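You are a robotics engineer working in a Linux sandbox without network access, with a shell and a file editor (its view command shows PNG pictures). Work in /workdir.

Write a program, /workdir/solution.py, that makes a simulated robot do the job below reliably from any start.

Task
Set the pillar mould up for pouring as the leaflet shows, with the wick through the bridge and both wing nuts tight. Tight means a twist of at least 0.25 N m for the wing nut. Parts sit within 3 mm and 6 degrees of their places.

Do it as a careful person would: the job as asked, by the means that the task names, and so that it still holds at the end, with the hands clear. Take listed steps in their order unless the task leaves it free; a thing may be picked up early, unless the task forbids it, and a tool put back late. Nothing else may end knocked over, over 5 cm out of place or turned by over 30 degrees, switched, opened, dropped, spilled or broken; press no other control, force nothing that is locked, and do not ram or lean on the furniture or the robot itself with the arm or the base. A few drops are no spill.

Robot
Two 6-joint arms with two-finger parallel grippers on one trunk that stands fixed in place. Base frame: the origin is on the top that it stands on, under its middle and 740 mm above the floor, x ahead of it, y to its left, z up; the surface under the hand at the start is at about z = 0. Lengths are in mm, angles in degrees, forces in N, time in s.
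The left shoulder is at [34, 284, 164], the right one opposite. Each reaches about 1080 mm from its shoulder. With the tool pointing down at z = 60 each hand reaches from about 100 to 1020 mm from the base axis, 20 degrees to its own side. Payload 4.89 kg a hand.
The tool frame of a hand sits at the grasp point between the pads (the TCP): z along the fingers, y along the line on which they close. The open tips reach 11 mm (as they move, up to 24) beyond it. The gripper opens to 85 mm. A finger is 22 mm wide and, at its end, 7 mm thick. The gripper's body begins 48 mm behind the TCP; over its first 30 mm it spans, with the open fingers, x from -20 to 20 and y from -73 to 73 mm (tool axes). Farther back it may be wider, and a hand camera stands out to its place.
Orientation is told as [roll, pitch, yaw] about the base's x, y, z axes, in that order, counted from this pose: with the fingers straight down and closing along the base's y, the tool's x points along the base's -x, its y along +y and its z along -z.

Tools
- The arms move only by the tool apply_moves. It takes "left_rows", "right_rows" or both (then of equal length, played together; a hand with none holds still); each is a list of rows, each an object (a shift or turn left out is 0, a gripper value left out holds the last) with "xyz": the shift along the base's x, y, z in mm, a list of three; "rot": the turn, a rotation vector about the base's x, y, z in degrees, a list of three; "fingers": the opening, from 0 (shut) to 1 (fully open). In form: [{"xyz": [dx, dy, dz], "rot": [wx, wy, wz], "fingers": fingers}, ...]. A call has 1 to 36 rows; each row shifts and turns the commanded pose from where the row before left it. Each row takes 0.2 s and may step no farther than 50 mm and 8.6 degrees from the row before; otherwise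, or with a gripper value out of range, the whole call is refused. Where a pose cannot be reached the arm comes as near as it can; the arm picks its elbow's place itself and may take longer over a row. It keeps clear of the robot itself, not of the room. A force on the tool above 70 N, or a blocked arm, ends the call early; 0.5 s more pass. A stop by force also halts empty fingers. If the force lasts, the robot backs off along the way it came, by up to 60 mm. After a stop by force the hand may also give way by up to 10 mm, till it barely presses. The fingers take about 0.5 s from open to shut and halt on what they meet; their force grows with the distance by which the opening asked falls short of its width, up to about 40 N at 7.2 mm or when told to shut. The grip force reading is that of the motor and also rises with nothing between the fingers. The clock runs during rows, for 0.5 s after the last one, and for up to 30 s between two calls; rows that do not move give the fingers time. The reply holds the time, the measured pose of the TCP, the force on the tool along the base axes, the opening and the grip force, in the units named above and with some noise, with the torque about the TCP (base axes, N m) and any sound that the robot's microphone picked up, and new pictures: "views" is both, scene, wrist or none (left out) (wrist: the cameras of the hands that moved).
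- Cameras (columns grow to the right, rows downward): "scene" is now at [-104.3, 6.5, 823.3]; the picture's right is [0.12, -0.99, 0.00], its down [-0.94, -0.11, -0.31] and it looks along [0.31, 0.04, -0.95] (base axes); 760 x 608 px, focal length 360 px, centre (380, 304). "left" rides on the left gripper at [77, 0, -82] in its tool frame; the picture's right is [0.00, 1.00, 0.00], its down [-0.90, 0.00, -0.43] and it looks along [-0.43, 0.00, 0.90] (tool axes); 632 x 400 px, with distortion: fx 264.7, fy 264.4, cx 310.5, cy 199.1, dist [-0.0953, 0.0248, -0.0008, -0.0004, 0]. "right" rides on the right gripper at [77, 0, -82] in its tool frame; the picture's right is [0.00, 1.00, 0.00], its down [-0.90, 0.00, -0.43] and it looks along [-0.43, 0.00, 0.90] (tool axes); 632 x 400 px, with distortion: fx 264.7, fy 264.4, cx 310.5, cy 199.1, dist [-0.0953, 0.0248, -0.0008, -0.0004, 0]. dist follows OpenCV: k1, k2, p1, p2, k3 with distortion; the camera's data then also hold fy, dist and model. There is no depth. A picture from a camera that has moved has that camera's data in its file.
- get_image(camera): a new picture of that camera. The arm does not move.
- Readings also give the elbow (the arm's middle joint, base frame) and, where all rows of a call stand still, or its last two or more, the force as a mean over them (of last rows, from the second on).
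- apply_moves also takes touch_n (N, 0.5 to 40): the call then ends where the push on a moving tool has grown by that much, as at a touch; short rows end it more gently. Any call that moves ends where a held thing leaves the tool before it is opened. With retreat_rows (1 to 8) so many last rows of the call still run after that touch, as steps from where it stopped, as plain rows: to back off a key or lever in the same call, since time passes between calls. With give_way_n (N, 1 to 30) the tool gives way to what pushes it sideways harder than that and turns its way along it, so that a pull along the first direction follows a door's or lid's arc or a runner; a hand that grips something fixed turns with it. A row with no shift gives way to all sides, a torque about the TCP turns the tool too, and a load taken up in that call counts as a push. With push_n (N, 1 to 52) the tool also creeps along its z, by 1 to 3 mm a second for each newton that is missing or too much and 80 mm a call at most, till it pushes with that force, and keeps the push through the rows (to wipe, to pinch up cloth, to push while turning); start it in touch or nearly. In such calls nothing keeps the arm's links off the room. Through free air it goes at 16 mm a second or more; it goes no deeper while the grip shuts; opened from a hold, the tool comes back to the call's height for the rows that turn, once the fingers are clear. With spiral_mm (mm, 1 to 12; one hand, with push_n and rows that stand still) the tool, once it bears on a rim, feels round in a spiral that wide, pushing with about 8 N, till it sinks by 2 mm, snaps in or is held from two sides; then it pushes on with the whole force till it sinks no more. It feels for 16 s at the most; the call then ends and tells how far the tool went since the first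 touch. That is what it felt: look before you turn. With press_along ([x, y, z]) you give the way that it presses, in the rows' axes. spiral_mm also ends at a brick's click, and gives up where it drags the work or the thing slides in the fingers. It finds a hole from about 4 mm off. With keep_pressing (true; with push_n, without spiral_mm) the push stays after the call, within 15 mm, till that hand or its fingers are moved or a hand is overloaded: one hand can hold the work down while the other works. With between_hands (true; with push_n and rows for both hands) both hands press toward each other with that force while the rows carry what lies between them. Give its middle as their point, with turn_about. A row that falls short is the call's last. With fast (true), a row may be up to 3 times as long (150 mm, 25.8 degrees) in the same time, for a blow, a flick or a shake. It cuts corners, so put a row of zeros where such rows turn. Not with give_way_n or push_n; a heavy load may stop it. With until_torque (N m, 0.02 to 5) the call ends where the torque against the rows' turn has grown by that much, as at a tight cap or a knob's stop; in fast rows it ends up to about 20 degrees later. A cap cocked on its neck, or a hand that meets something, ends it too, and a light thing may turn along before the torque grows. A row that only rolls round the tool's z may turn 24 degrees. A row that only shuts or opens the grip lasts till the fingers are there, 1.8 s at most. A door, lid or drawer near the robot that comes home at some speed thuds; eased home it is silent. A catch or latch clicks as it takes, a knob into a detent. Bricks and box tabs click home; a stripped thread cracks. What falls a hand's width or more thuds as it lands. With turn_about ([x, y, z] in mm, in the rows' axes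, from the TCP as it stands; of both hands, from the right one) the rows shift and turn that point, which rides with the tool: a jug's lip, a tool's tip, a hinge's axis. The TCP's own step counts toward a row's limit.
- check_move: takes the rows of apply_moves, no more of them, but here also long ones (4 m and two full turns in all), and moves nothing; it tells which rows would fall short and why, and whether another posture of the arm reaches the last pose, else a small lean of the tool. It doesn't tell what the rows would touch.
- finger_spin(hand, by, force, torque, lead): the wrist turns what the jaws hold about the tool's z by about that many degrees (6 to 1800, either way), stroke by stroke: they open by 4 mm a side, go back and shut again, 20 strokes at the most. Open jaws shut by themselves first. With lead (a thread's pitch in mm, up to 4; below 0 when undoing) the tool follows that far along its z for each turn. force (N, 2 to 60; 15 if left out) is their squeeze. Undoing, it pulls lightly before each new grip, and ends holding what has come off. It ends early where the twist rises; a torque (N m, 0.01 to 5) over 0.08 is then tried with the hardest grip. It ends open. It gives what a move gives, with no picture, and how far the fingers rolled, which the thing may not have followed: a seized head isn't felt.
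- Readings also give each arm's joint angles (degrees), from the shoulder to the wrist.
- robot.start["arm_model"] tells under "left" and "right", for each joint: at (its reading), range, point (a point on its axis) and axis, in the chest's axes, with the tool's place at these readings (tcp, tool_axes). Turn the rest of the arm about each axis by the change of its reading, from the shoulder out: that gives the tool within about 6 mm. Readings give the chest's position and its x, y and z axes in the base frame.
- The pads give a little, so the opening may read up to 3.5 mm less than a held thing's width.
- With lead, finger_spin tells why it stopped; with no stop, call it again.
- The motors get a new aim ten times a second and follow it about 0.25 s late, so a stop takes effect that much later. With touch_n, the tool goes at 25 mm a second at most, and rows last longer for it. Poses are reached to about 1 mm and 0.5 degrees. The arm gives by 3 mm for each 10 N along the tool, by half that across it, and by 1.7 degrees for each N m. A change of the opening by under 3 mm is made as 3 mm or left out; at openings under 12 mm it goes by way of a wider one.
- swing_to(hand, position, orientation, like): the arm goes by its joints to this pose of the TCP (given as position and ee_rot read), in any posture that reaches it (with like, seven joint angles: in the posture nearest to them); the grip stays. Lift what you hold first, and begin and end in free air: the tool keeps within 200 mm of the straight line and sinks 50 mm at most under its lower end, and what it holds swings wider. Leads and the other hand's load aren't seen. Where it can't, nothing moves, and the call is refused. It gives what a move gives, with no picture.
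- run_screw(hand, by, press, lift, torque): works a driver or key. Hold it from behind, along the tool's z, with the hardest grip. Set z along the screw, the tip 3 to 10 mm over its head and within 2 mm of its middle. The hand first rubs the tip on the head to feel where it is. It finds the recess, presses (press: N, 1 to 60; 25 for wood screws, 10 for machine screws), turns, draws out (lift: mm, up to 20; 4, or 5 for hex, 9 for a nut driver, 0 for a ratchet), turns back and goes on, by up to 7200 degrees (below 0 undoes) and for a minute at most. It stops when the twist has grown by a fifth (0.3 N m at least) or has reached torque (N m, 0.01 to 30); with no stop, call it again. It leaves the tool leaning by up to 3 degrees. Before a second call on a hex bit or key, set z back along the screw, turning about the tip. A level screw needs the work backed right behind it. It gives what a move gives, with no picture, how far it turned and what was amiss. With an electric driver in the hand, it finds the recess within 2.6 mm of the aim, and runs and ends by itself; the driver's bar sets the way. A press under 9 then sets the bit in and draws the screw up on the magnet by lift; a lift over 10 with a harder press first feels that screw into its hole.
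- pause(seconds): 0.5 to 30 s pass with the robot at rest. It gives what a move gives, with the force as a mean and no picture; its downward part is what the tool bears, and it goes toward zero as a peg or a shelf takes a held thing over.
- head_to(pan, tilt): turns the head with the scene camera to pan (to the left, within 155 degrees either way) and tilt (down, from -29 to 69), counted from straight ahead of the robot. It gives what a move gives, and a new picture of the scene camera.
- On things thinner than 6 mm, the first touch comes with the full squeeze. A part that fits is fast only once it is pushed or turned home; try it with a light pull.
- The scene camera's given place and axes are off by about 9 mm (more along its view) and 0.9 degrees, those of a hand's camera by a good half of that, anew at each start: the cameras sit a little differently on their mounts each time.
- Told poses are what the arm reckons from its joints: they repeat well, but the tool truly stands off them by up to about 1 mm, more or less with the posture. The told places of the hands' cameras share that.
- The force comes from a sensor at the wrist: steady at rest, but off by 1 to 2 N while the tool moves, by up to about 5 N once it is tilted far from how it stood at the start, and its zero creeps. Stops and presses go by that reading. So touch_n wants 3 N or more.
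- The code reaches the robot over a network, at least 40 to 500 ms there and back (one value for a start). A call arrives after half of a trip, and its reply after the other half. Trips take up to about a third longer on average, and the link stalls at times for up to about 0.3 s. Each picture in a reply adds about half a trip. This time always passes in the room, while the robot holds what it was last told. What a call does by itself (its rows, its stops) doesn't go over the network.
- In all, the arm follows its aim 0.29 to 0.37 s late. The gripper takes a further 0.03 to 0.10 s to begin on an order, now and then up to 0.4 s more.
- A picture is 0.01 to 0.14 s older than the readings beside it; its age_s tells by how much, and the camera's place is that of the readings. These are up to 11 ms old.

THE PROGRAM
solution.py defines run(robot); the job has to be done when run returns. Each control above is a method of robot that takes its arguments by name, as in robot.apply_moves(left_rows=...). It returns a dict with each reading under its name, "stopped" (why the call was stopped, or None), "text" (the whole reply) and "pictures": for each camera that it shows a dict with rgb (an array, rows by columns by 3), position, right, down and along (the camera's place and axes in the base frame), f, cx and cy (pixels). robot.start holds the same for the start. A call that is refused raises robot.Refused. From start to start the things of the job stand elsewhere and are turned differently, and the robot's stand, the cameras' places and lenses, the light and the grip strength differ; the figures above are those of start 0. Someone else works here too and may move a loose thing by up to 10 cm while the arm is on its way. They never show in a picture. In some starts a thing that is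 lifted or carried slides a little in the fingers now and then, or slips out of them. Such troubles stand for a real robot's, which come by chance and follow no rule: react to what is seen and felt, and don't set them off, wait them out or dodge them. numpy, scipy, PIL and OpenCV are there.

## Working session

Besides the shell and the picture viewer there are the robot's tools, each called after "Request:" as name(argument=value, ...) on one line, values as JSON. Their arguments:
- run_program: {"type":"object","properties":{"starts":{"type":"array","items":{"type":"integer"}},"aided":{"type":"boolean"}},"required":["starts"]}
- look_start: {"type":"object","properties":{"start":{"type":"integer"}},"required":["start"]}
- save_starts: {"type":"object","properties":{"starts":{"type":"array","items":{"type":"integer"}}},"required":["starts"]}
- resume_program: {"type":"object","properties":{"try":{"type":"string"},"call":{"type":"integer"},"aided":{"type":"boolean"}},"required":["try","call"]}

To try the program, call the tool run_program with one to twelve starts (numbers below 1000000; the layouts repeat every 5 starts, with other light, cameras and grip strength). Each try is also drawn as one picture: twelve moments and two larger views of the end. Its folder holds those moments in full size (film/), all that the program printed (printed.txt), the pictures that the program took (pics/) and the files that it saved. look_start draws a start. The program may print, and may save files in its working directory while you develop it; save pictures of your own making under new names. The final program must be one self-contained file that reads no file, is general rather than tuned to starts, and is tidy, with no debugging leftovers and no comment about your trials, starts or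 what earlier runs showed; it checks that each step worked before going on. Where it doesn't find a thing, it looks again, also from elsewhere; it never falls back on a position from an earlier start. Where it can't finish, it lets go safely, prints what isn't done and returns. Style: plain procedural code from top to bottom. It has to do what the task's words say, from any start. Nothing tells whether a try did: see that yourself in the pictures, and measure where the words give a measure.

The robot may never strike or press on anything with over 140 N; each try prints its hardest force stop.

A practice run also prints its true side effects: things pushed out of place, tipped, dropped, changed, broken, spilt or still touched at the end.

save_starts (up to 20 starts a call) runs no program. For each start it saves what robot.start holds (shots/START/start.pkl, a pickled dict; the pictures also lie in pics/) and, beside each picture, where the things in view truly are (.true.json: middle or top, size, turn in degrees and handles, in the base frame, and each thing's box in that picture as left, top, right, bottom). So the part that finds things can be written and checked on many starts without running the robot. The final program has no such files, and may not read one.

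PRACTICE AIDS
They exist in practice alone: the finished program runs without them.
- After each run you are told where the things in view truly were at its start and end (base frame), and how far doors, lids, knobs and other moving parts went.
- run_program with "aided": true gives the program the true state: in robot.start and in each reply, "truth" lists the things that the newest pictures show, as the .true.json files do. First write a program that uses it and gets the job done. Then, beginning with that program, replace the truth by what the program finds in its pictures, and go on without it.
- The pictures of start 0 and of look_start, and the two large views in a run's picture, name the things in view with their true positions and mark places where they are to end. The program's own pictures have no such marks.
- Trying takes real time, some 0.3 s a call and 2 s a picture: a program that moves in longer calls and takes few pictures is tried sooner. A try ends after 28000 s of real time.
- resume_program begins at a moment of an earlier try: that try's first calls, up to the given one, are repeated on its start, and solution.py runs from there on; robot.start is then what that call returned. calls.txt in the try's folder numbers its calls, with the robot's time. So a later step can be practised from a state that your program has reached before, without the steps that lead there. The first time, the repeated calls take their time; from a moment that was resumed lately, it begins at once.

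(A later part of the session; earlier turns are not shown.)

```bash
cd /workdir; sed -n 471,930p dev/p2.py
```

```text
    for place in sorted(spots[read_off(open_table(), spots) > 40], key=lambda place: apart(spot(*place), pose)):
        if all(np.linalg.norm(place - other) > 45 for other in places):
            places.append(place)
    return sorted(places, key=lambda place: apart(spot(*place), pose))[:8]


def plan_turn(kind, pose):
    """Two hand poses: one to take the part as it lies, and one to set it down in a free place, as upright as can be.

    Where it can't be stood up at once, it is laid so that the next turn can do that. Gives None if there is no clear way.
    """
    take, places, heights = TAKES[kind], free_places(pose), table_map(margin=10)
    hand = cloud(finger_lumps(take['open']) + finger_lumps(take['width']) + WRIST)
    for tilt_left in (0, take['rights'], 90, 180):
        for grasp, held, lean in ways_to_take(kind, pose, tilt_left, hand)[:24]:
            if not reachable(*by_air(hand_pose(), grasp)):
                continue
            for place, swing in product(places, sorted(range(-150, 181, 30), key=abs)):
                down = leaning((0, 0, 0), heading(grasp) + swing, lean)
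                middle = carry(down @ held, SHAPES['fallen ' + kind]['middle'])
                down[:3, 3] = np.subtract(place, (*middle[:2], depth(bulk(kind, down @ held))))
                if shortfall(heights, np.vstack([arm_points(down, hand), *bulk(kind, down @ held)])) > 7:
                    continue
                onward, tilt_after = [down], tilt(down @ held)
                if tilt_after > max(take['rights'] + 5, tilt(pose) - 40):
                    ways = ways_to_take(kind, down @ held, 90 if tilt_after > 125 else take['rights'], hand)
                    onward = [way[0] for way in ways]
                if (onward and abs(wrist_turn(down)) < 165
                        and reachable(*by_air(hand_pose(), grasp), *over(grasp, down), *over(down, onward[0]))):
                    return grasp, down
    return None


def plan_drag(kind, pose):
    """A pose for the shut fingers to press on a part's top, and the shift that brings it out onto the bare table."""
    heights, room, body = table_map(), open_table(), cloud(bulk(kind, pose))
    middle = carry(pose, SHAPES['fallen ' + kind]['middle'])
    top, body = body[np.argmax(body[:, 2] - 0.5 * np.linalg.norm((body - middle)[:, :2], axis=1))], body[::7]
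    shifts, hand = brick(range(-120, 121, 8), range(-120, 121, 8), [0]), cloud(finger_lumps(0) + WRIST)
    lengths, gaps = np.linalg.norm(shifts, axis=1), read_off(room, body + shifts[:, None]).min(axis=1)
    useful = (gaps > 10) & (lengths > 15)
    for shift in shifts[useful][np.argsort((lengths - 4 * np.minimum(gaps, 30))[useful])][:40]:
        steps = np.linspace(0, 1, 12)[:, None] * shift
        if np.ptp(np.maximum.accumulate(np.sum(read_off(heights, body + steps[:, None]) > body[:, 2] + 3, axis=1))):
            continue
        for lean, turn in product((0, 20, -20), range(0, 360, 45)):
            press = leaning(top, np.degrees(np.arctan2(*shift[1::-1])) + turn, lean) @ spot(0, 0, tip_reach(0))
            points = arm_points(press, hand) + (0, 0, 5)
            if (abs(wrist_turn(press)) < 165 and not shortfall(heights, (points + steps[:, None]).reshape(-1, 3))
                    and reachable(*by_air(hand_pose(), press), frame(shift) @ press)):
                return press, shift
    return None


def drag(press, shift):
    go(*by_air(hand_pose(), raised(press, 60)), opening=0)
    go(raised(press, 15), step=5, touch_n=8)
    sink(press[2, 3] - 8, 4)
    n = 1 + int(np.linalg.norm(shift) / 5)
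    play([{'xyz': (shift / n).tolist()}] * n, push_n=6)
    rise()


def over(start, end):
    return at_height(start, TRAVEL_Z), at_height(end, TRAVEL_Z), raised(end, 20)


def turn_up(kind, grasp, down):
    """Takes a part that lies, with a leaning hand, and sets it down with the hand leaning the other way."""
    width, opening = TAKES[kind]['width'], TAKES[kind]['open']
    advance = (tip_reach(width) - tip_reach(opening)) * grasp[2, 2]
    go(*by_air(hand_pose(), raised(grasp, 130)), opening=opening)
    come_down(raised(grasp, -advance - 2), 6)
    go(raised(hand_pose(), advance + 0.3), step=1)
    grip(0)
    if not 1.2 < reading('gripper_width') < width + 4:
        grip(opening)
        raise RuntimeError('the fingers did not get hold of it where it lies')
    state['taken'] = kind, hand_pose(), opening, 0
    up, across, above = over(hand_pose(), down)
    go(raised(hand_pose(), 20), step=5)
    go(up, across, raised(above, 100), step=25)
    go(above, step=5, touch_n=8)
    sink(down[2, 3] - 15, 4)
    state['taken'] = None
    grip(opening)
    go(raised(hand_pose(), 40), step=5)
    rise()


def stand_up(kind, in_any_case):
    """Stands each dropped part of this kind up in a free place, unless it can be taken as it is."""
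    for turn in range(6):
        for pose in find_dropped(kind):
            stands = tilt(pose) < 8 and pose[2, 3] < max(SHAPES[kind]['floors']) + 5 and apart(pose, state['stand']) > 75
            if stands and grasps(kind, pose) and (turn or not in_any_case):
                continue
            print(f'{kind}: it lies tilted by {tilt(pose):.0f} degrees; setting it right')
            poses = plan_turn(kind, pose)
            pull = None if poses else plan_drag(kind, pose)
            state['bumps'] = []
            if poses:
                turn_up(kind, *poses)
                break
            if pull:
                drag(*pull)
                break
        else:
            return


# ---------------------------------------------------------------- the job

STEPS = [('seal', spot(0, 0, 14)), ('wick', spot(0, 0, 31)), ('shell', spot(0, 0, 17, 90)), ('shell', spot(0, 0, 17, -90)),
         ('band', spot(0, 0, 61)), ('collar', spot(0, 0, 99)), ('bridge', spot(0, 0, 121)),
         ('nut', spot(POST_X, 0, 136)), ('nut', spot(-POST_X, 0, 136))]
ROUND = range(0, 360, 15)
# grasp: the TCP in the part's frame, at one of the yaws; open, shut, free: the openings to come in, hold and let go;
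# slide: how far the part tends to shift, tilt and twist between the pads; entry: the height of its foot where it can
# first touch; pushes: the forces that it may be lowered with.
HOLDS = {
    'seal': dict(grasp=(0, 0, 33), yaws=ROUND, open=58, shut=38, free=54, slide=(1, 3, 0), entry=24.5, pushes=(4, 4)),
    'wick': dict(grasp=(0, 0, 107), yaws=ROUND, open=30, shut=0, free=20, slide=(0.3, 1, 0), entry=35, pushes=(4,)),
    'shell': dict(grasp=(22, 0, 104), yaws=(90, -90), open=24, shut=0, free=9.5, slide=(0.5, 0, 1), entry=35, pushes=(4, 4)),
    'band': dict(grasp=(0, 0, 25), yaws=ROUND, open=74, shut=52, free=74, slide=(1, 3, 0), entry=107, pushes=(4, 8)),
    'collar': dict(grasp=(0, 0, 23), yaws=ROUND, open=74, shut=52, free=74, slide=(1, 3, 0), entry=107, pushes=(4, 8)),
    'bridge': dict(grasp=(0, 0, 25.5), yaws=(0, 180), open=40, shut=0, free=40, slide=(1, 3, 0), entry=142, pushes=(4, 8, 12)),
    'nut': dict(grasp=(0, 0, 26), yaws=(0, 180), open=36, shut=8, free=46, slide=(1, 3, 10), entry=142, pushes=(4, 8, 12)),
}
NUT_DOWN_Z = 129
LOWEST_OVER_WICK = 92.5


def stroke_start():
    return wrist_middle() + 120


def seats_for(kind, seat, held):
    """The ways that the held part may sit on its seat with the hand clear of the posts, the easiest for the wrist first."""
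    if kind in ('shell', 'bridge'):
        yaws = (0, 180) if kind == 'bridge' else (0,)
    else:
        hand_yaws = {'seal': (42, 138, -42, -138), 'wick': (42, 138, -42, -138), 'band': (0, 180), 'collar': (0, 180),
                     'nut': [stroke_start() - heading(state['stand'])]}[kind]
        yaws = [yaw - heading(inv(held)) for yaw in hand_yaws]
    return sorted((seat @ spot(0, 0, 0, yaw) for yaw in yaws), key=lambda s: abs(wrist_turn(state['stand'] @ s @ inv(held))))


def grasps(kind, part):
    """The grasps of an upright part that are clear of the other things, the easiest first."""
    hold, options = HOLDS[kind], []
    lumps = [lump for lump in standing_bulk() + boards() if height([lump]) > part[2, 3] + 3]
    for yaw, lean in product(hold['yaws'], (0, 5, -5, 10, -10)):
        grasp = spot(*hold['grasp'], yaw) @ frame(turn=(0, lean, 0))
        gap = clearance(part @ grasp, hold['open'], lumps)
        awkward = abs(wrap(heading(part @ grasp) + 90 * SIDE[state['hand']]))
        if gap > -3:
            options.append((awkward + 12 * abs(lean) + 10 * max(0, 15 - gap), grasp))
    return [grasp for _, grasp in sorted(options, key=lambda pair: pair[0])]


def plan(kind, part, seat):
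    """Chooses a grasp that is in reach, both at the part and at its seat."""
    for grasp in grasps(kind, part)[:30]:
        for way in seats_for(kind, seat, inv(grasp))[:2]:
            if reachable(*by_air(hand_pose(), part @ grasp), *by_air(part @ grasp, state['stand'] @ way @ grasp)):
                return grasp, way
    raise RuntimeError('there is no clear way to take it')


def refit(kind, part, view, limit):
    pose, merit = fit(kind, part, [view], level_spread(kind, 2))
    if merit < 0.75 * SHAPES[kind]['enough'] or apart(pose, part) > limit:
        raise RuntimeError('it is not where it was seen')
    return pose


def holding(kind):
    return HOLDS[kind]['shut'] + 1.2 < reading('gripper_width') < HOLDS[kind]['open'] - 8


def pick(kind, seat):
    """Takes a loose part up. Gives the way that it is to sit on its seat."""
    hold = HOLDS[kind]
    state['misses'] += 1
    first, part = seek(kind)
    state['before'] = state['before'] or [first, look_from(own(*OVER_STAND))]
    grasp, way = plan(kind, part, seat)
    above = at_height(part @ grasp, max(175, (part @ grasp)[2, 3] + 90))
    asides = [above @ spot(x, y, 0) for x, y in ((25, 40), (25, -40), (-20, 40), (-20, -40))]
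    aside = next((pose for pose in asides if reachable(*by_air(hand_pose(), pose))), above)
    far = look(*by_air(hand_pose(), aside), opening=hold['open'])
    guesses = [alike(kind, guess, part) for z in SHAPES[kind]['floors']
               for guess in candidates(kind, [first, far], part[:2, 3] - 15, part[:2, 3] + 15, z, 1)]
    if not guesses:
        raise RuntimeError('it is not where it was seen')
    near = look(above, raised(guesses[0] @ grasp, 35))
    part, _ = max((fit(kind, guess, [first, far, near], level_spread(kind, 4)) for guess in guesses), key=lambda pair: pair[1])
    part = refit(kind, part, near, 4)
    go(raised(part @ grasp, 35))
    come_down(part @ grasp, 4)
    part = refit(kind, part, look(), 3)
    settle(part @ grasp)
    state['taken'], state['held'] = (kind, hand_pose(), hold['open'], hold['shut']), inv(grasp)
    grip(hold['shut'])
    view = look()
    if not holding(kind):
        raise RuntimeError('the fingers closed on nothing')
    held = inv(view['pose']) @ part
    held[1, 3] = inv(grasp)[1, 3]
    part = view['pose'] @ held
    if len(SHAPES[kind]['yaws']) > 1:
        part, _ = fit(kind, part, [view], (0.5, 0.3, 0, 0, 0, 3), pivot=view['pose'], reaches=(3, 2, 1.5))
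    state['held'], state['outline'] = inv(view['pose']) @ part, outline(kind, part, view)
    state.update(gripped=state['held'].copy(), misses=0, bumps=[])
    if kind != 'nut':
        state['vacant'].append((*part[:2, 3], BOARD_Z * (part[2, 3] > BOARD_Z / 2)))
    return way


def follow_held(kind, view):
    """Brings the held part's pose in the hand up to date from a view: it may have slid.

    A change so small that it may be an error of either view counts half.
    """
    if not holding(kind):
        raise RuntimeError('it slipped out of the fingers')
    shift, lean, twist = HOLDS[kind]['slide']
    state['held'][2, 3] = min(state['held'][2, 3], state['gripped'][2, 3])
    pivot, fits = view['pose'] @ spot(*state['held'][:2, 3], -18), [(0.25, state['held'])]
    for drop, turn in ((0, 0), (2.5, 0), (5, 0), (0, 2.3 * lean), (0, -2.3 * lean)):
        guess = pivot @ frame((0, 0, -drop), (0, turn, 0)) @ inv(pivot) @ view['pose'] @ state['held']
        pose, merit = fit(kind, guess, [view], (shift, 0.3, 1, 0, lean, twist), pivot=pivot, edges=state['outline'])
        x, _, z = (inv(view['pose']) @ pose - state['held'])[:3, 3]
        fits.append((merit - 0.04 * abs(x) - max(0.04 * z, -0.01 * z) - 0.005 * abs(turn), inv(view['pose']) @ pose))
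    state['held'] = max(fits, key=lambda pair: pair[0])[1]
    change = inv(state['gripped']) @ state['held']
    if np.linalg.norm(change[:3, 3]) < 2 and np.linalg.norm(rotvec(change)) < 2:
        state['held'] = state['gripped'] @ frame(change[:3, 3] / 2, rotvec(change) / 2)
    if tilt(state['held']) > 13:
        raise RuntimeError('it has turned in the fingers')


def hand_for(seat):
    return state['stand'] @ seat @ inv(state['held'])


def above_seat(seat):
    return hand_pose()[2, 3] - hand_for(seat)[2, 3]


def lower_onto(kind, seat, slack):
    """From just over its seat, lowers the held part by touch. Tells whether it went home, to within the slack.

    A nut that may have stopped on the tip of its stud feels round for the stud.
    """
    if kind == 'shell':
        sink(hand_for(seat)[2, 3] + 13, 4)
        if above_seat(seat) > 15:
            return False
        go(at_height(hand_for(seat @ spot(-0.3, 0, 0)), hand_pose()[2, 3]), step=1)
    lowest = max(hand_for(seat)[2, 3] - 4, LOWEST_OVER_WICK if kind == 'band' else 0)
    for push in HOLDS[kind]['pushes']:
        sink(lowest, push)
        if kind == 'nut' and push == 4 and (hand_pose() @ state['gripped'])[2, 3] > seat[2, 3] + 3.5:
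            play([STILL, STILL], push_n=6, spiral_mm=3)
            follow_stand(look(), bulk(kind, hand_pose() @ state['held']))
        if above_seat(seat) < 2.5 or hand_pose()[2, 3] < lowest + 1:
            return True
    follow_held(kind, look())
    return above_seat(seat) < slack and tilt(hand_pose() @ state['held']) < 2 * slack


def aim(kind, view):
    """Tells whether the held part and the stand are known well enough from this view to go on."""
    follow_held(kind, view)
    return follow_stand(view, bulk(kind, view['pose'] @ state['held']))


def put(kind, seat):
    """Sets the held part on its seat and opens the fingers.

    A shell comes in from its own side. A seal that has caught on the rim is tried again a little toward its low side.
    """
    beside, entry = (at_height(seat @ spot(gap * (kind == 'shell'), 0, 0), HOLDS[kind]['entry'] + 7) for gap in (25, 3))
    arrived = False
    for slack in (2.5, 3, 3.5, 4, 4, 4):
        if not arrived:
            bring(kind, hand_for(beside))
            arrived = aim(kind, look())
        if arrived:
            state['left at'] = hand_for(seat), state['taken']
            go(at_height(hand_for(entry), max(hand_pose()[2, 3], hand_for(entry)[2, 3])), step=5)
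            arrived = aim(kind, look(hand_for(entry), step=5, touch_n=8))
        if arrived:
            settle(hand_for(entry))
            if lower_onto(kind, seat, slack):
                grip(HOLDS[kind]['free'])
                state['taken'], state['half turns'] = None, 0
                return
            if kind == 'seal':
                low_side = (inv(state['stand']) @ hand_pose() @ state['held'])[:2, 2]
                entry = spot(*(5 * low_side), 0) @ entry
            go(raised(hand_pose(), 8), step=4)
    raise RuntimeError('it would not go onto its seat')


def wick_through(view):
    """Tells whether the wick's pale end stands out over the dark bridge."""
    end, beside = (hue(sample(view['rgb'], project(view, carry(state['stand'], points))[None]))[..., 2].max()
                   for points in (brick((-1.5, 0, 1.5), (-1.5, 0, 1.5), (133, 136)), brick((-14, 14), [0], [129])))
    return end > beside + 0.3


def seated(kind, seat):
    """Draws the hand back and looks, if need be from several sides, whether the part sits on its seat."""
    go(raised(hand_pose(), 15), step=5)
    seats = [seat]
    if kind == 'nut':
        seats = [at_height(seat, z) @ spot(0, 0, 0, yaw) for z in (NUT_DOWN_Z, seat[2, 3]) for yaw in range(0, 180, 15)]
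    middle = (state['stand'] @ seat)[:2, 3]
    yaws = [heading(hand_pose()), *(wrist_middle() + turn for turn in (-50, 50))]
    for yaw in yaws:
        view = look(*by_air(hand_pose(), spot(*middle, 200, yaw)), step=25)
        follow_stand(view, bulk(kind, state['stand'] @ seat))
        lumps = mounted_bulk() + [carry(state['stand'], post) for post in POSTS]
        places = [state['stand'] @ way for way in seats]
        fits = [fit(kind, place, [view], level_spread(kind, 1.5, 1.5), lumps) for place in places]
        for place, (pose, merit) in zip(places, fits):
            sits = merit > 0.8 * SHAPES[kind]['enough'] and np.linalg.norm((pose - place)[:3, 3]) < 3
            if sits and (kind != 'bridge' or wick_through(view)):
                return True
    return False


def roll(angle, stride, shift=(0, 0, 0)):
    n = 1 + int(abs(angle) / stride)
    return [{'xyz': [float(d) / n for d in shift], 'rot': [0, 0, angle / n]}] * n


def tighten(seat):
    """Runs a nut on its stud down by half turns and tightens it."""
    post, drift, free = (state['stand'] @ seat)[:2, 3], np.zeros(2), HOLDS['nut']['free']
    for stroke in range(16):
        z = max(seat[2, 3] + HOLDS['nut']['grasp'][2] - 0.625 * state['half turns'], 157)
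        if stroke:
            play([{'fingers': free / 85}] + roll(120 - wrist_turn(hand_pose()), 23))
        elif apart(hand_pose(), state['stand'] @ seat) > 8 or hand_pose()[2, 3] > z + 10:
            go(*by_air(hand_pose(), spot(*post, z + 30, stroke_start())), opening=free)
            sink(z, 6)
        go(spot(*post, z, stroke_start()))
        idle = reading('torque')[2]
        press = {'xyz': [0, 0, -1 if stroke == 0 else 0]}
        if not play([{'fingers': 0}, press] + roll(-180, 15.1, (*drift, -0.625 * (z > 157))), until_torque=0.2):
            break
        state['half turns'] += 1
        drift = np.clip(drift + 0.08 * reading('wrist_force')[:2], -3, 3)
    else:
        grip(free)
        raise RuntimeError('the nut does not bind')
    pressed = False
    while wrist_turn(hand_pose()) > -165:
        play(roll(-4, 2.1))
        twist = reading('torque')[2] - idle
        if twist > 0.2 and not pressed:
            pressed = play([{'xyz': [0, 0, -1]}] * 4)
        if twist > 0.62:
            break
    play(roll(6, 3.1) + [{'xyz': [0, 0, 4 * pressed]}])
    grip(free)
    if twist <= 0.62 or state['half turns'] < 7:
        raise RuntimeError('the nut did not come tight')
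    print(f'nut: tightened to {twist:.2f} N m')


def let_go():
    """Puts whatever the hand holds back where it was taken from, and draws the hand up."""
    if state['taken']:
        kind, pose, opening, shut = state['taken']
        if reading('gripper_width') > shut + 1.2:
            state['held'] = raised(state['held'], -SAG)
            go(raised(hand_pose(), SAG), step=5, within=60)
            bring(kind, pose)
            sink(pose[2, 3] - 4, 4)
            grip(opening)
            state['left at'] = None
    state['taken'] = None
    rise()


def take_back(kind):
    """Takes off a part that was left askew on its seat."""
    (pose, taken), state['left at'] = state['left at'], None
    go(*by_air(hand_pose(), raised(pose, 45)), opening=HOLDS[kind]['free'])
    sink(pose[2, 3] + 2, 4)
    grip(HOLDS[kind]['shut'])
    state['taken'] = taken
    go(raised(hand_pose(), 20), step=5)
    let_go()


def mount(kind, seat):
    """Does one step of the leaflet. After a trouble it looks at how things stand and goes on from there."""
    state.update({'half turns': 0, 'before': [], 'bumps': [], 'misses': 0, 'left at': None})
    for attempt in range(10):
        try:
            if attempt:
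                let_go()
            if not (attempt and seated(kind, seat)):
                if state['left at']:
                    take_back(kind)
                if state['before']:
                    stand_up(kind, state['misses'] > 1 or state['bumps'])
                put(kind, pick(kind, seat))
            if kind == 'nut':
                tighten(seat)
            if not seated(kind, seat):
                raise RuntimeError('it does not sit on its seat')
            state['mounted'].append((kind, seat))
            return
        except (RuntimeError, state['robot'].Refused) as trouble:
            print(f'{kind}: {trouble}')
    raise RuntimeError(f'the {kind} could not be mounted')


def get_ready():
    """Brings the hands away from the wall, and lets each find the stand. Ends with the left arm parked."""
    for hand in ('left', 'right'):
        state['hand'] = hand
        bias = carry(hand_pose(), CAMERA_AT) - state['robot'].start['pictures'][hand]['position']
        state['bias'][hand] = bias * (np.linalg.norm(bias) < 3)
        play([{'xyz': [-5, 0, 8]}] * 4, touch_n=10)
        go(at_height(spot(-40, 0, 0) @ hand_pose(), 400))
    go(*(own(*corner) for corner in WAY_TO_PARK))
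    state['hand'] = 'left'
    go(own(*READY))
    calibrate()
    change_hands()
    calibrate()


def run(robot):
    state.update(robot=robot, reply=robot.start, bias={}, eye={}, white={}, boards={'left': [], 'right': []},
                 mounted=[], loose=[], bumps=[], vacant=[], taken=None)
    try:
        get_ready()
        for kind, seat in STEPS:
            mount(kind, seat)
        print('The mould is set up and both wing nuts are tight.')
    except (RuntimeError, robot.Refused) as trouble:
        print(f'Stopped: {trouble}. Not done:', ', '.join(kind for kind, _ in STEPS[len(state['mounted']):]))
    for _ in range(3):
        with suppress(RuntimeError, robot.Refused):
            let_go()
            go(own(*READY), opening=85)
            return
```

```bash
cd /workdir; cat dev/tail.py dev/x7.py dev/h1.py dev/sh.sh dev/ed.py dev/res.py; cat /tmp/t.py; cat /tmp/n.py
```

```text
# ======== development hooks
import pickle as _pk, sys as _sys
np.set_printoptions(precision=1, suppress=True, linewidth=200)
_FULL = {'stand': 'mould stand', 'seal': 'pink mould seal', 'wick': 'long wick', 'shell': 'mould shell', 'band': 'orange clamp', 'collar': 'blue pouring', 'bridge': 'wick bridge', 'nut': 'wing nut'}
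_D = {'n': 0, 'truth': None, 'log': open('log.txt', 'w'), 'kind': 'stand'}
def _log(*a): print(*a, file=_D['log'], flush=True)
def _true(kind, near):
    out = []
    for t in _D['truth'] or []:
        if _FULL[kind] in t['name']:
            a = t['yaw']; p = np.array(t['centre'][:2] + [t['foot_top_z'][0]])
            if kind == 'shell': a += 90; p = p - 13.65 * np.array([np.cos(np.radians(a)), np.sin(np.radians(a)), 0])
            out.append((spot(*p, a), t['tilt']))
    return min(out, key=lambda o: np.linalg.norm((o[0] - near)[:3, 3])) if out else None
_look, _fit, _play, _mount, _held, _plan = look, fit, play, mount, follow_held, plan
def look(*a, **k):
    v = _look(*a, **k); r = state['reply']; tag = _sys._getframe(1).f_code.co_name.strip('<>'); _D['truth'] = r.get('truth')
    name = '%03d_%s_%s' % (_D['n'], _D['kind'], tag); _D['n'] += 1
    _pk.dump({'pic': r['pictures'][state['hand']], 'pose': v['pose'], 'truth': r.get('truth'), 'w': float(v['opening']), 'h': state['hand'],
              'state': {k: state.get(k) for k in ('eye', 'white', 'stand', 'mounted', 'bias', 'held', 'outline', 'loose', 'ground', 'vacant', 'boards', 'bumps')}}, open(name + '.pkl', 'wb'))
    _log('LOOK', name, 't', r['t'], v['pose'][:3, 3], 'yaw %.0f' % heading(v['pose']), 'w', v['opening'])
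    return v
def fit(kind, guess, *a, **k):
    M, q = _fit(kind, guess, *a, **k); who = _sys._getframe(1).f_code.co_name
    if not kind.startswith('fallen') and (not {'find', 'seated'} & {who, _sys._getframe(2).f_code.co_name} or q > 0.35):
        t = _true(kind, M); d = inv(guess) @ M
        _log('   fit', who, kind, 'q %.2f' % q, M[:3, 3], 'moved', d[:3, 3], rotvec(d), '' if t is None else 'err %s yaw %.0f tilt %s' % ((M - t[0])[:3, 3], wrap(heading(M) - heading(t[0]), 180), t[1]))
    return M, q
def play(rows, **k):
    ok = _play(rows, **k); r = state['reply']; who = _sys._getframe(1).f_code.co_name
    if who != 'go' or not ok or r.get('sound'): _log('  ', who, len(rows), 'ok' if ok else r['stopped'][:70], hand_pose()[:3, 3], 'yaw %.0f' % heading(hand_pose()), 'F', reading('wrist_force'), 'Tz %.2f' % reading('torque')[2], 'w', reading('gripper_width'), r.get('sound') or '')
    return ok
def follow_held(kind, view):
    try: _held(kind, view)
    finally:
        X = state['held']; t = _true(kind, view['pose'] @ X)
        _log('   HELD', kind, X[:3, 3], rotvec(X @ spot(0, 0, 0, -heading(X))), '' if t is None else 'true %s yaw %.0f tilt %s' % ((inv(view['pose']) @ t[0])[:3, 3], wrap(heading(t[0]) - heading(view['pose'])), t[1]))
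def plan(kind, part, *a):
    g, w = _plan(kind, part, *a); _log('   PLAN', kind, 'yaw %.0f' % heading(part @ g), 'lean', rotvec(spot(0, 0, 0, -heading(g)) @ g), 'gap %.0f' % clearance(part @ g, HOLDS[kind]['open'], standing_bulk()))
    return g, w
def mount(kind, seat):
    _D['kind'] = kind; _log('=====', kind)
    _mount(kind, seat)
_print, _low, _reach = print, low_way, reachable
def print(*a, **k):
    _print(*a, **k)
    if 'file' not in k and 'tightened' not in str(a[0]): _print('TROUBLE (', *a, file=_D['log'], flush=True)
def low_way(kind, goal):
    w = _low(kind, goal); foot = [round((p @ state['held'])[2, 3]) for p in w[::2]]
    _log('   WAY', kind, 'ground', state['ground'], foot); return w
def reachable(*p):
    ok = _reach(*p)
    if not ok and _sys._getframe(1).f_code.co_name == 'bring': _log('   WAY unreachable')
    return ok
_any, _turn, _chg = find_any_way_up, plan_turn, changes
def _truths(kind): return [(t['centre'], t['tilt']) for t in _D['truth'] or [] if _FULL[kind] in t['name']]
def changes(kind, view, earlier):
    r = _chg(kind, view, earlier); _log('   CHANGES', [(round(s), place_of(x, 20).round().tolist()) for s, x in r], _truths(kind)); return r
def find_any_way_up(kind, views, patch, floors, others):
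    M, q = _any(kind, views, patch, floors, others); m = carry(M, SHAPES['fallen ' + kind]['middle'])
    _log('   ANY', kind, 'at', place_of(patch, 20), 'q %.2f' % q, m, 'tilt %.0f' % tilt(M), 'xz %.2f' % M[2, 0], _truths(kind))
    _pk.dump({'kind': kind, 'n': _D['n'], 'views': len(views), 'patch': patch, 'floors': floors, 'others': others, 'pose': M, 'q': q}, open('any_%03d.pkl' % _D['n'], 'wb'))
    return M, q
_drag = plan_drag
def plan_drag(kind, pose):
    r = _drag(kind, pose); _log('   DRAG', r and (r[0][:3, 3], round(heading(r[0])), r[1])); return r
def plan_turn(kind, pose):
    r = _turn(kind, pose)
    if not r: _log('   TURN none'); return r
    a, b = r
    _log('   TURN', *[(p[:3, 3].round().tolist(), round(heading(p)), round(rotvec(spot(0, 0, 0, -heading(p)) @ p)[1])) for p in (a, b)]); return a, b


# ======== drops at a random moment of the real carry
_J = {'rng': None, 'left': 0}
_play7, _mount7 = play, mount
def play(rows, **k):
    f = _sys._getframe(1)
    if f.f_code.co_name == 'bring' and f.f_back.f_code.co_name == 'put' and _J['left'] > 0 and len(rows) > 4:
        _J['left'] -= 1
        m = int(_J['rng'].integers(1, len(rows)))
        _play(rows[:m], **k)
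        if not state['reply']['stopped']:
            _log('INJECT', _D['kind'], 'row', m, len(rows), 'foot', (hand_pose() @ state['held'])[:3, 3])
            _play([{'fingers': min(1, (reading('gripper_width') + 9) / 85)}, STILL, STILL, STILL])
            _play([{'xyz': [0, 0, 10]}] * 6); _play([{'fingers': 0}, STILL])
        raise RuntimeError('dropped on purpose')
    ok = _play(rows, **k); r = state['reply']; who = f.f_code.co_name
    if who not in ('go', 'tighten') or not ok or r.get('sound'): _log('  ', who, len(rows), 'ok' if ok else r['stopped'][:70], hand_pose()[:3, 3], 'yaw %.0f' % heading(hand_pose()), 'F', reading('wrist_force'), 'Tz %.2f' % reading('torque')[2], 'w', reading('gripper_width'), r.get('sound') or '')
    return ok
def mount(kind, seat):
    if _J['rng'] is None: _J['rng'] = np.random.default_rng(int(abs(state['robot'].start['left_position'][0] * 10)) + SEED)
    _J['left'] = int(_J['rng'].random() < RATE[kind])
    try: _mount7(kind, seat)
    except RuntimeError as e:
        _log('FAILED', kind); raise
SEED = 1
RATE = dict(seal=0.4, wick=0.3, shell=1, band=0.5, collar=0.6, bridge=1, nut=1)
import pickle,glob,time,os,sys,numpy as np
exec(open('/workdir/dev/p1.py').read()+open('/workdir/dev/p2.py').read())
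np.set_printoptions(precision=1,suppress=True,linewidth=200)
FULL = {'stand': 'mould stand', 'seal': 'pink mould seal', 'wick': 'long wick', 'shell': 'mould shell', 'band': 'orange clamp', 'collar': 'blue pouring', 'bridge': 'wick bridge', 'nut': 'wing nut'}
def load(f):
    d=pickle.load(open(glob.glob(f)[0],'rb')); v=make_view(d['pic'],d['h'],d['pose'],d['w']); v['truth']=d['truth']
    state.update({k:x for k,x in d['state'].items() if x is not None}); state['hand']=d['h']; return v
def case(f):
    a=pickle.load(open(f,'rb')); run=os.path.dirname(f)
    a['vs']=[load(f'{run}/%03d_*.pkl'%i) for i in range(a['n']-a['views'],a['n'])]
    if 'patch' not in a:
        fs=sorted(glob.glob(f'{run}/*_look_from.pkl')); k=a['kind']
        ref=[load(x) for x in fs if f'_{k}_' in os.path.basename(x)][:2]
        now=[load(x) for x in fs if int(os.path.basename(x)[:3])<a['n']-a['views']][-2:]
        a['patch']=max([p for v,e in zip(now,ref) for p in changes(k,v,e)],key=lambda p:p[0])[1]
        load(f'{run}/%03d_*.pkl'%(a['n']-1))
    ts=[t for v in a['vs'] for t in v['truth'] or [] if FULL[a['kind']] in t['name']]
    a['t']=min(ts,key=lambda t:np.linalg.norm(t['centre'][:2]-place_of(a['patch'],20))) if ts else None
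    return a
def reachable(*p): return True
def hand_pose(): return own(*READY)
def show(p): return (p[:3, 3].round().tolist(), round(heading(p)), round(rotvec(spot(0, 0, 0, -heading(p)) @ p)[1]))
def draw(v,kind,M,others=(),size=300,half=70,centre=None):
    s=size/(2*half)
    E=SHAPES[kind]['edges']; P=carry(M,E[:,:3]); uv=project(v,P); seen=showing(kind,E,(inv(M)@camera(v))[:3,3]-E[:,:3])
    vis=unhidden(v,skyline(v,[carry(M,B) for B in SHAPES[kind]['hides']]+list(others)),P)
    c=(uv.min(0)+uv.max(0))/2 if centre is None else project(v,np.array([centre],float))[0]
    A=np.array([[-s,0,(c[0]+half)*s],[0,-s,(c[1]+half)*s]])
    im=cv2.warpAffine(v['rgb'][:,:,::-1].clip(0,255).astype(np.uint8),A,(size,size),flags=cv2.INTER_CUBIC)
    for q,a,b in zip(uv,seen,vis):
        if a: cv2.circle(im,tuple(((A[:,:2]@q+A[:,2])*16).astype(int)),12,(0,255,0) if b else (0,0,255),-1,cv2.LINE_AA,4)
    return im
def sheet(ims,cols,out='/workdir/tmp/m.png'):
    ims=list(ims)
    while len(ims)%cols: ims.append(ims[0]*0)
    cv2.imwrite(out,np.vstack([np.hstack(ims[i:i+cols]) for i in range(0,len(ims),cols)]))
class _Robot: start=pickle.load(open('/workdir/shots/0/start.pkl','rb'))
state['robot']=_Robot; state['bumps']=[]; state['boards']={'left':[],'right':[]}
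# usage: sh.sh run from-pattern [n]
sed -n "/$2/,\$p" $1/log.txt | grep -vE "fit (find|follow_held|follow_stand|<gen|refit|calib)" | sed 's/stopped in row \([0-9]*\) ([a-z]* hand): the force on the tool changed[^[]*/touch\1 /; s/the commanded pose.*//' | cut -c1-170 | head -${3:-70}
class F:
    def __init__(s,p): s.p=p; s.s=open(p).read()
    def sub(s,a,b):
        assert s.s.count(a)==1,(s.s.count(a),a); s.s=s.s.replace(a,b)
    def block(s,a,b,new):
        i=s.s.index(a); j=s.s.index(b,i); s.s=s.s[:i]+new+s.s[j:]
    def save(s): open(s.p,'w').write(s.s)


def restore(robot, f):
    import glob
    d = _pk.load(open(glob.glob(f)[0], 'rb'))
    state.update(d['state']); state.update(robot=robot, reply=robot.start, hand=d['h'], taken=None)
    return d
def tr(kind):
    return [(t['centre'], t['tilt'], t['yaw']) for t in state['reply'].get('truth') or [] if _FULL[kind] in t['name']]
exec(open('/workdir/dev/h1.py').read())
from multiprocessing import Pool
def setup(f):
    a=case(f); run=os.path.dirname(f); k=a['kind']; st=dict(state)
    state['boards']={'left':[],'right':[]}
    for x in sorted(glob.glob(f'{run}/*_look_from.pkl')):
        if int(os.path.basename(x)[:3])>a['n']: break
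        if f'_{k}_' not in os.path.basename(x): continue
        v=load(x); side=SIDE[v['hand']]
        if np.linalg.norm(v['pose'][:2,3]-(150,-230*side))<5:
            b=find_board(v,(-40, min(90 * side, -430 * side)), (340, max(90 * side, -430 * side))); bs={'left':[],'right':[]}; bs[v['hand']]=b
            state.update(st); state['boards']=bs; break
    state['bumps']=[]
    return a
def one(f):
    try: a=setup(f)
    except Exception as e: return None
    if a['q']<0.27: return None
    k=a['kind']; t0=time.time(); M=a['pose']
    r=plan_turn(k,M); t1=time.time(); d=plan_drag(k,M)
    return '%s %s %s tilt %.0f | %s %.0fs | drag %s %.0fs'%(f[14:-4],k,carry(M,SHAPES['fallen '+k]['middle']).round(),tilt(M),r and [show(p) for p in r],t1-t0,d and (show(d[0]),d[1]),time.time()-t1)
if __name__=='__main__':
  with Pool(2) as p:
    for r in p.imap(one,sorted(sum([glob.glob('/workdir/runs/'+g) for g in sys.argv[1:]],[]))):
        if r: print(r,flush=True)
exec(open('/tmp/t.py').read().split("def one(")[0])
def one(f):
    try: a=setup(f)
    except Exception as e: return None
    t=a['t']; k=a['kind']
    if t is None or np.linalg.norm(t['centre'][:2]-place_of(a['patch'],20))>45: return None
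    if not boards(): state['boards']=pickle.load(open(glob.glob(os.path.dirname(f)+'/000_*.pkl')[0],'rb'))['state'].get('boards') or state['boards']
    M,q=find_any_way_up(k,a['vs'],a['patch'],a['floors'],a['others']); mid=SHAPES['fallen '+k]['middle']; m=carry(M,mid)
    r=plan_turn(k,M) if q>0.27 else 0
    return '%s %s true %3d | old %3.0f %.2f %s | new %3.0f q %.2f %s %s'%(f[14:-4],k,t['tilt'],tilt(a['pose']),a['q'],carry(a['pose'],mid)-t['centre'],tilt(M),q,m-t['centre'],r and [show(p)[2] for p in r])
with Pool(2) as p:
    for r in p.imap(one,sorted(sum([glob.glob('/workdir/runs/'+g) for g in sys.argv[1:]],[]))):
        if r: print(r,flush=True)
```

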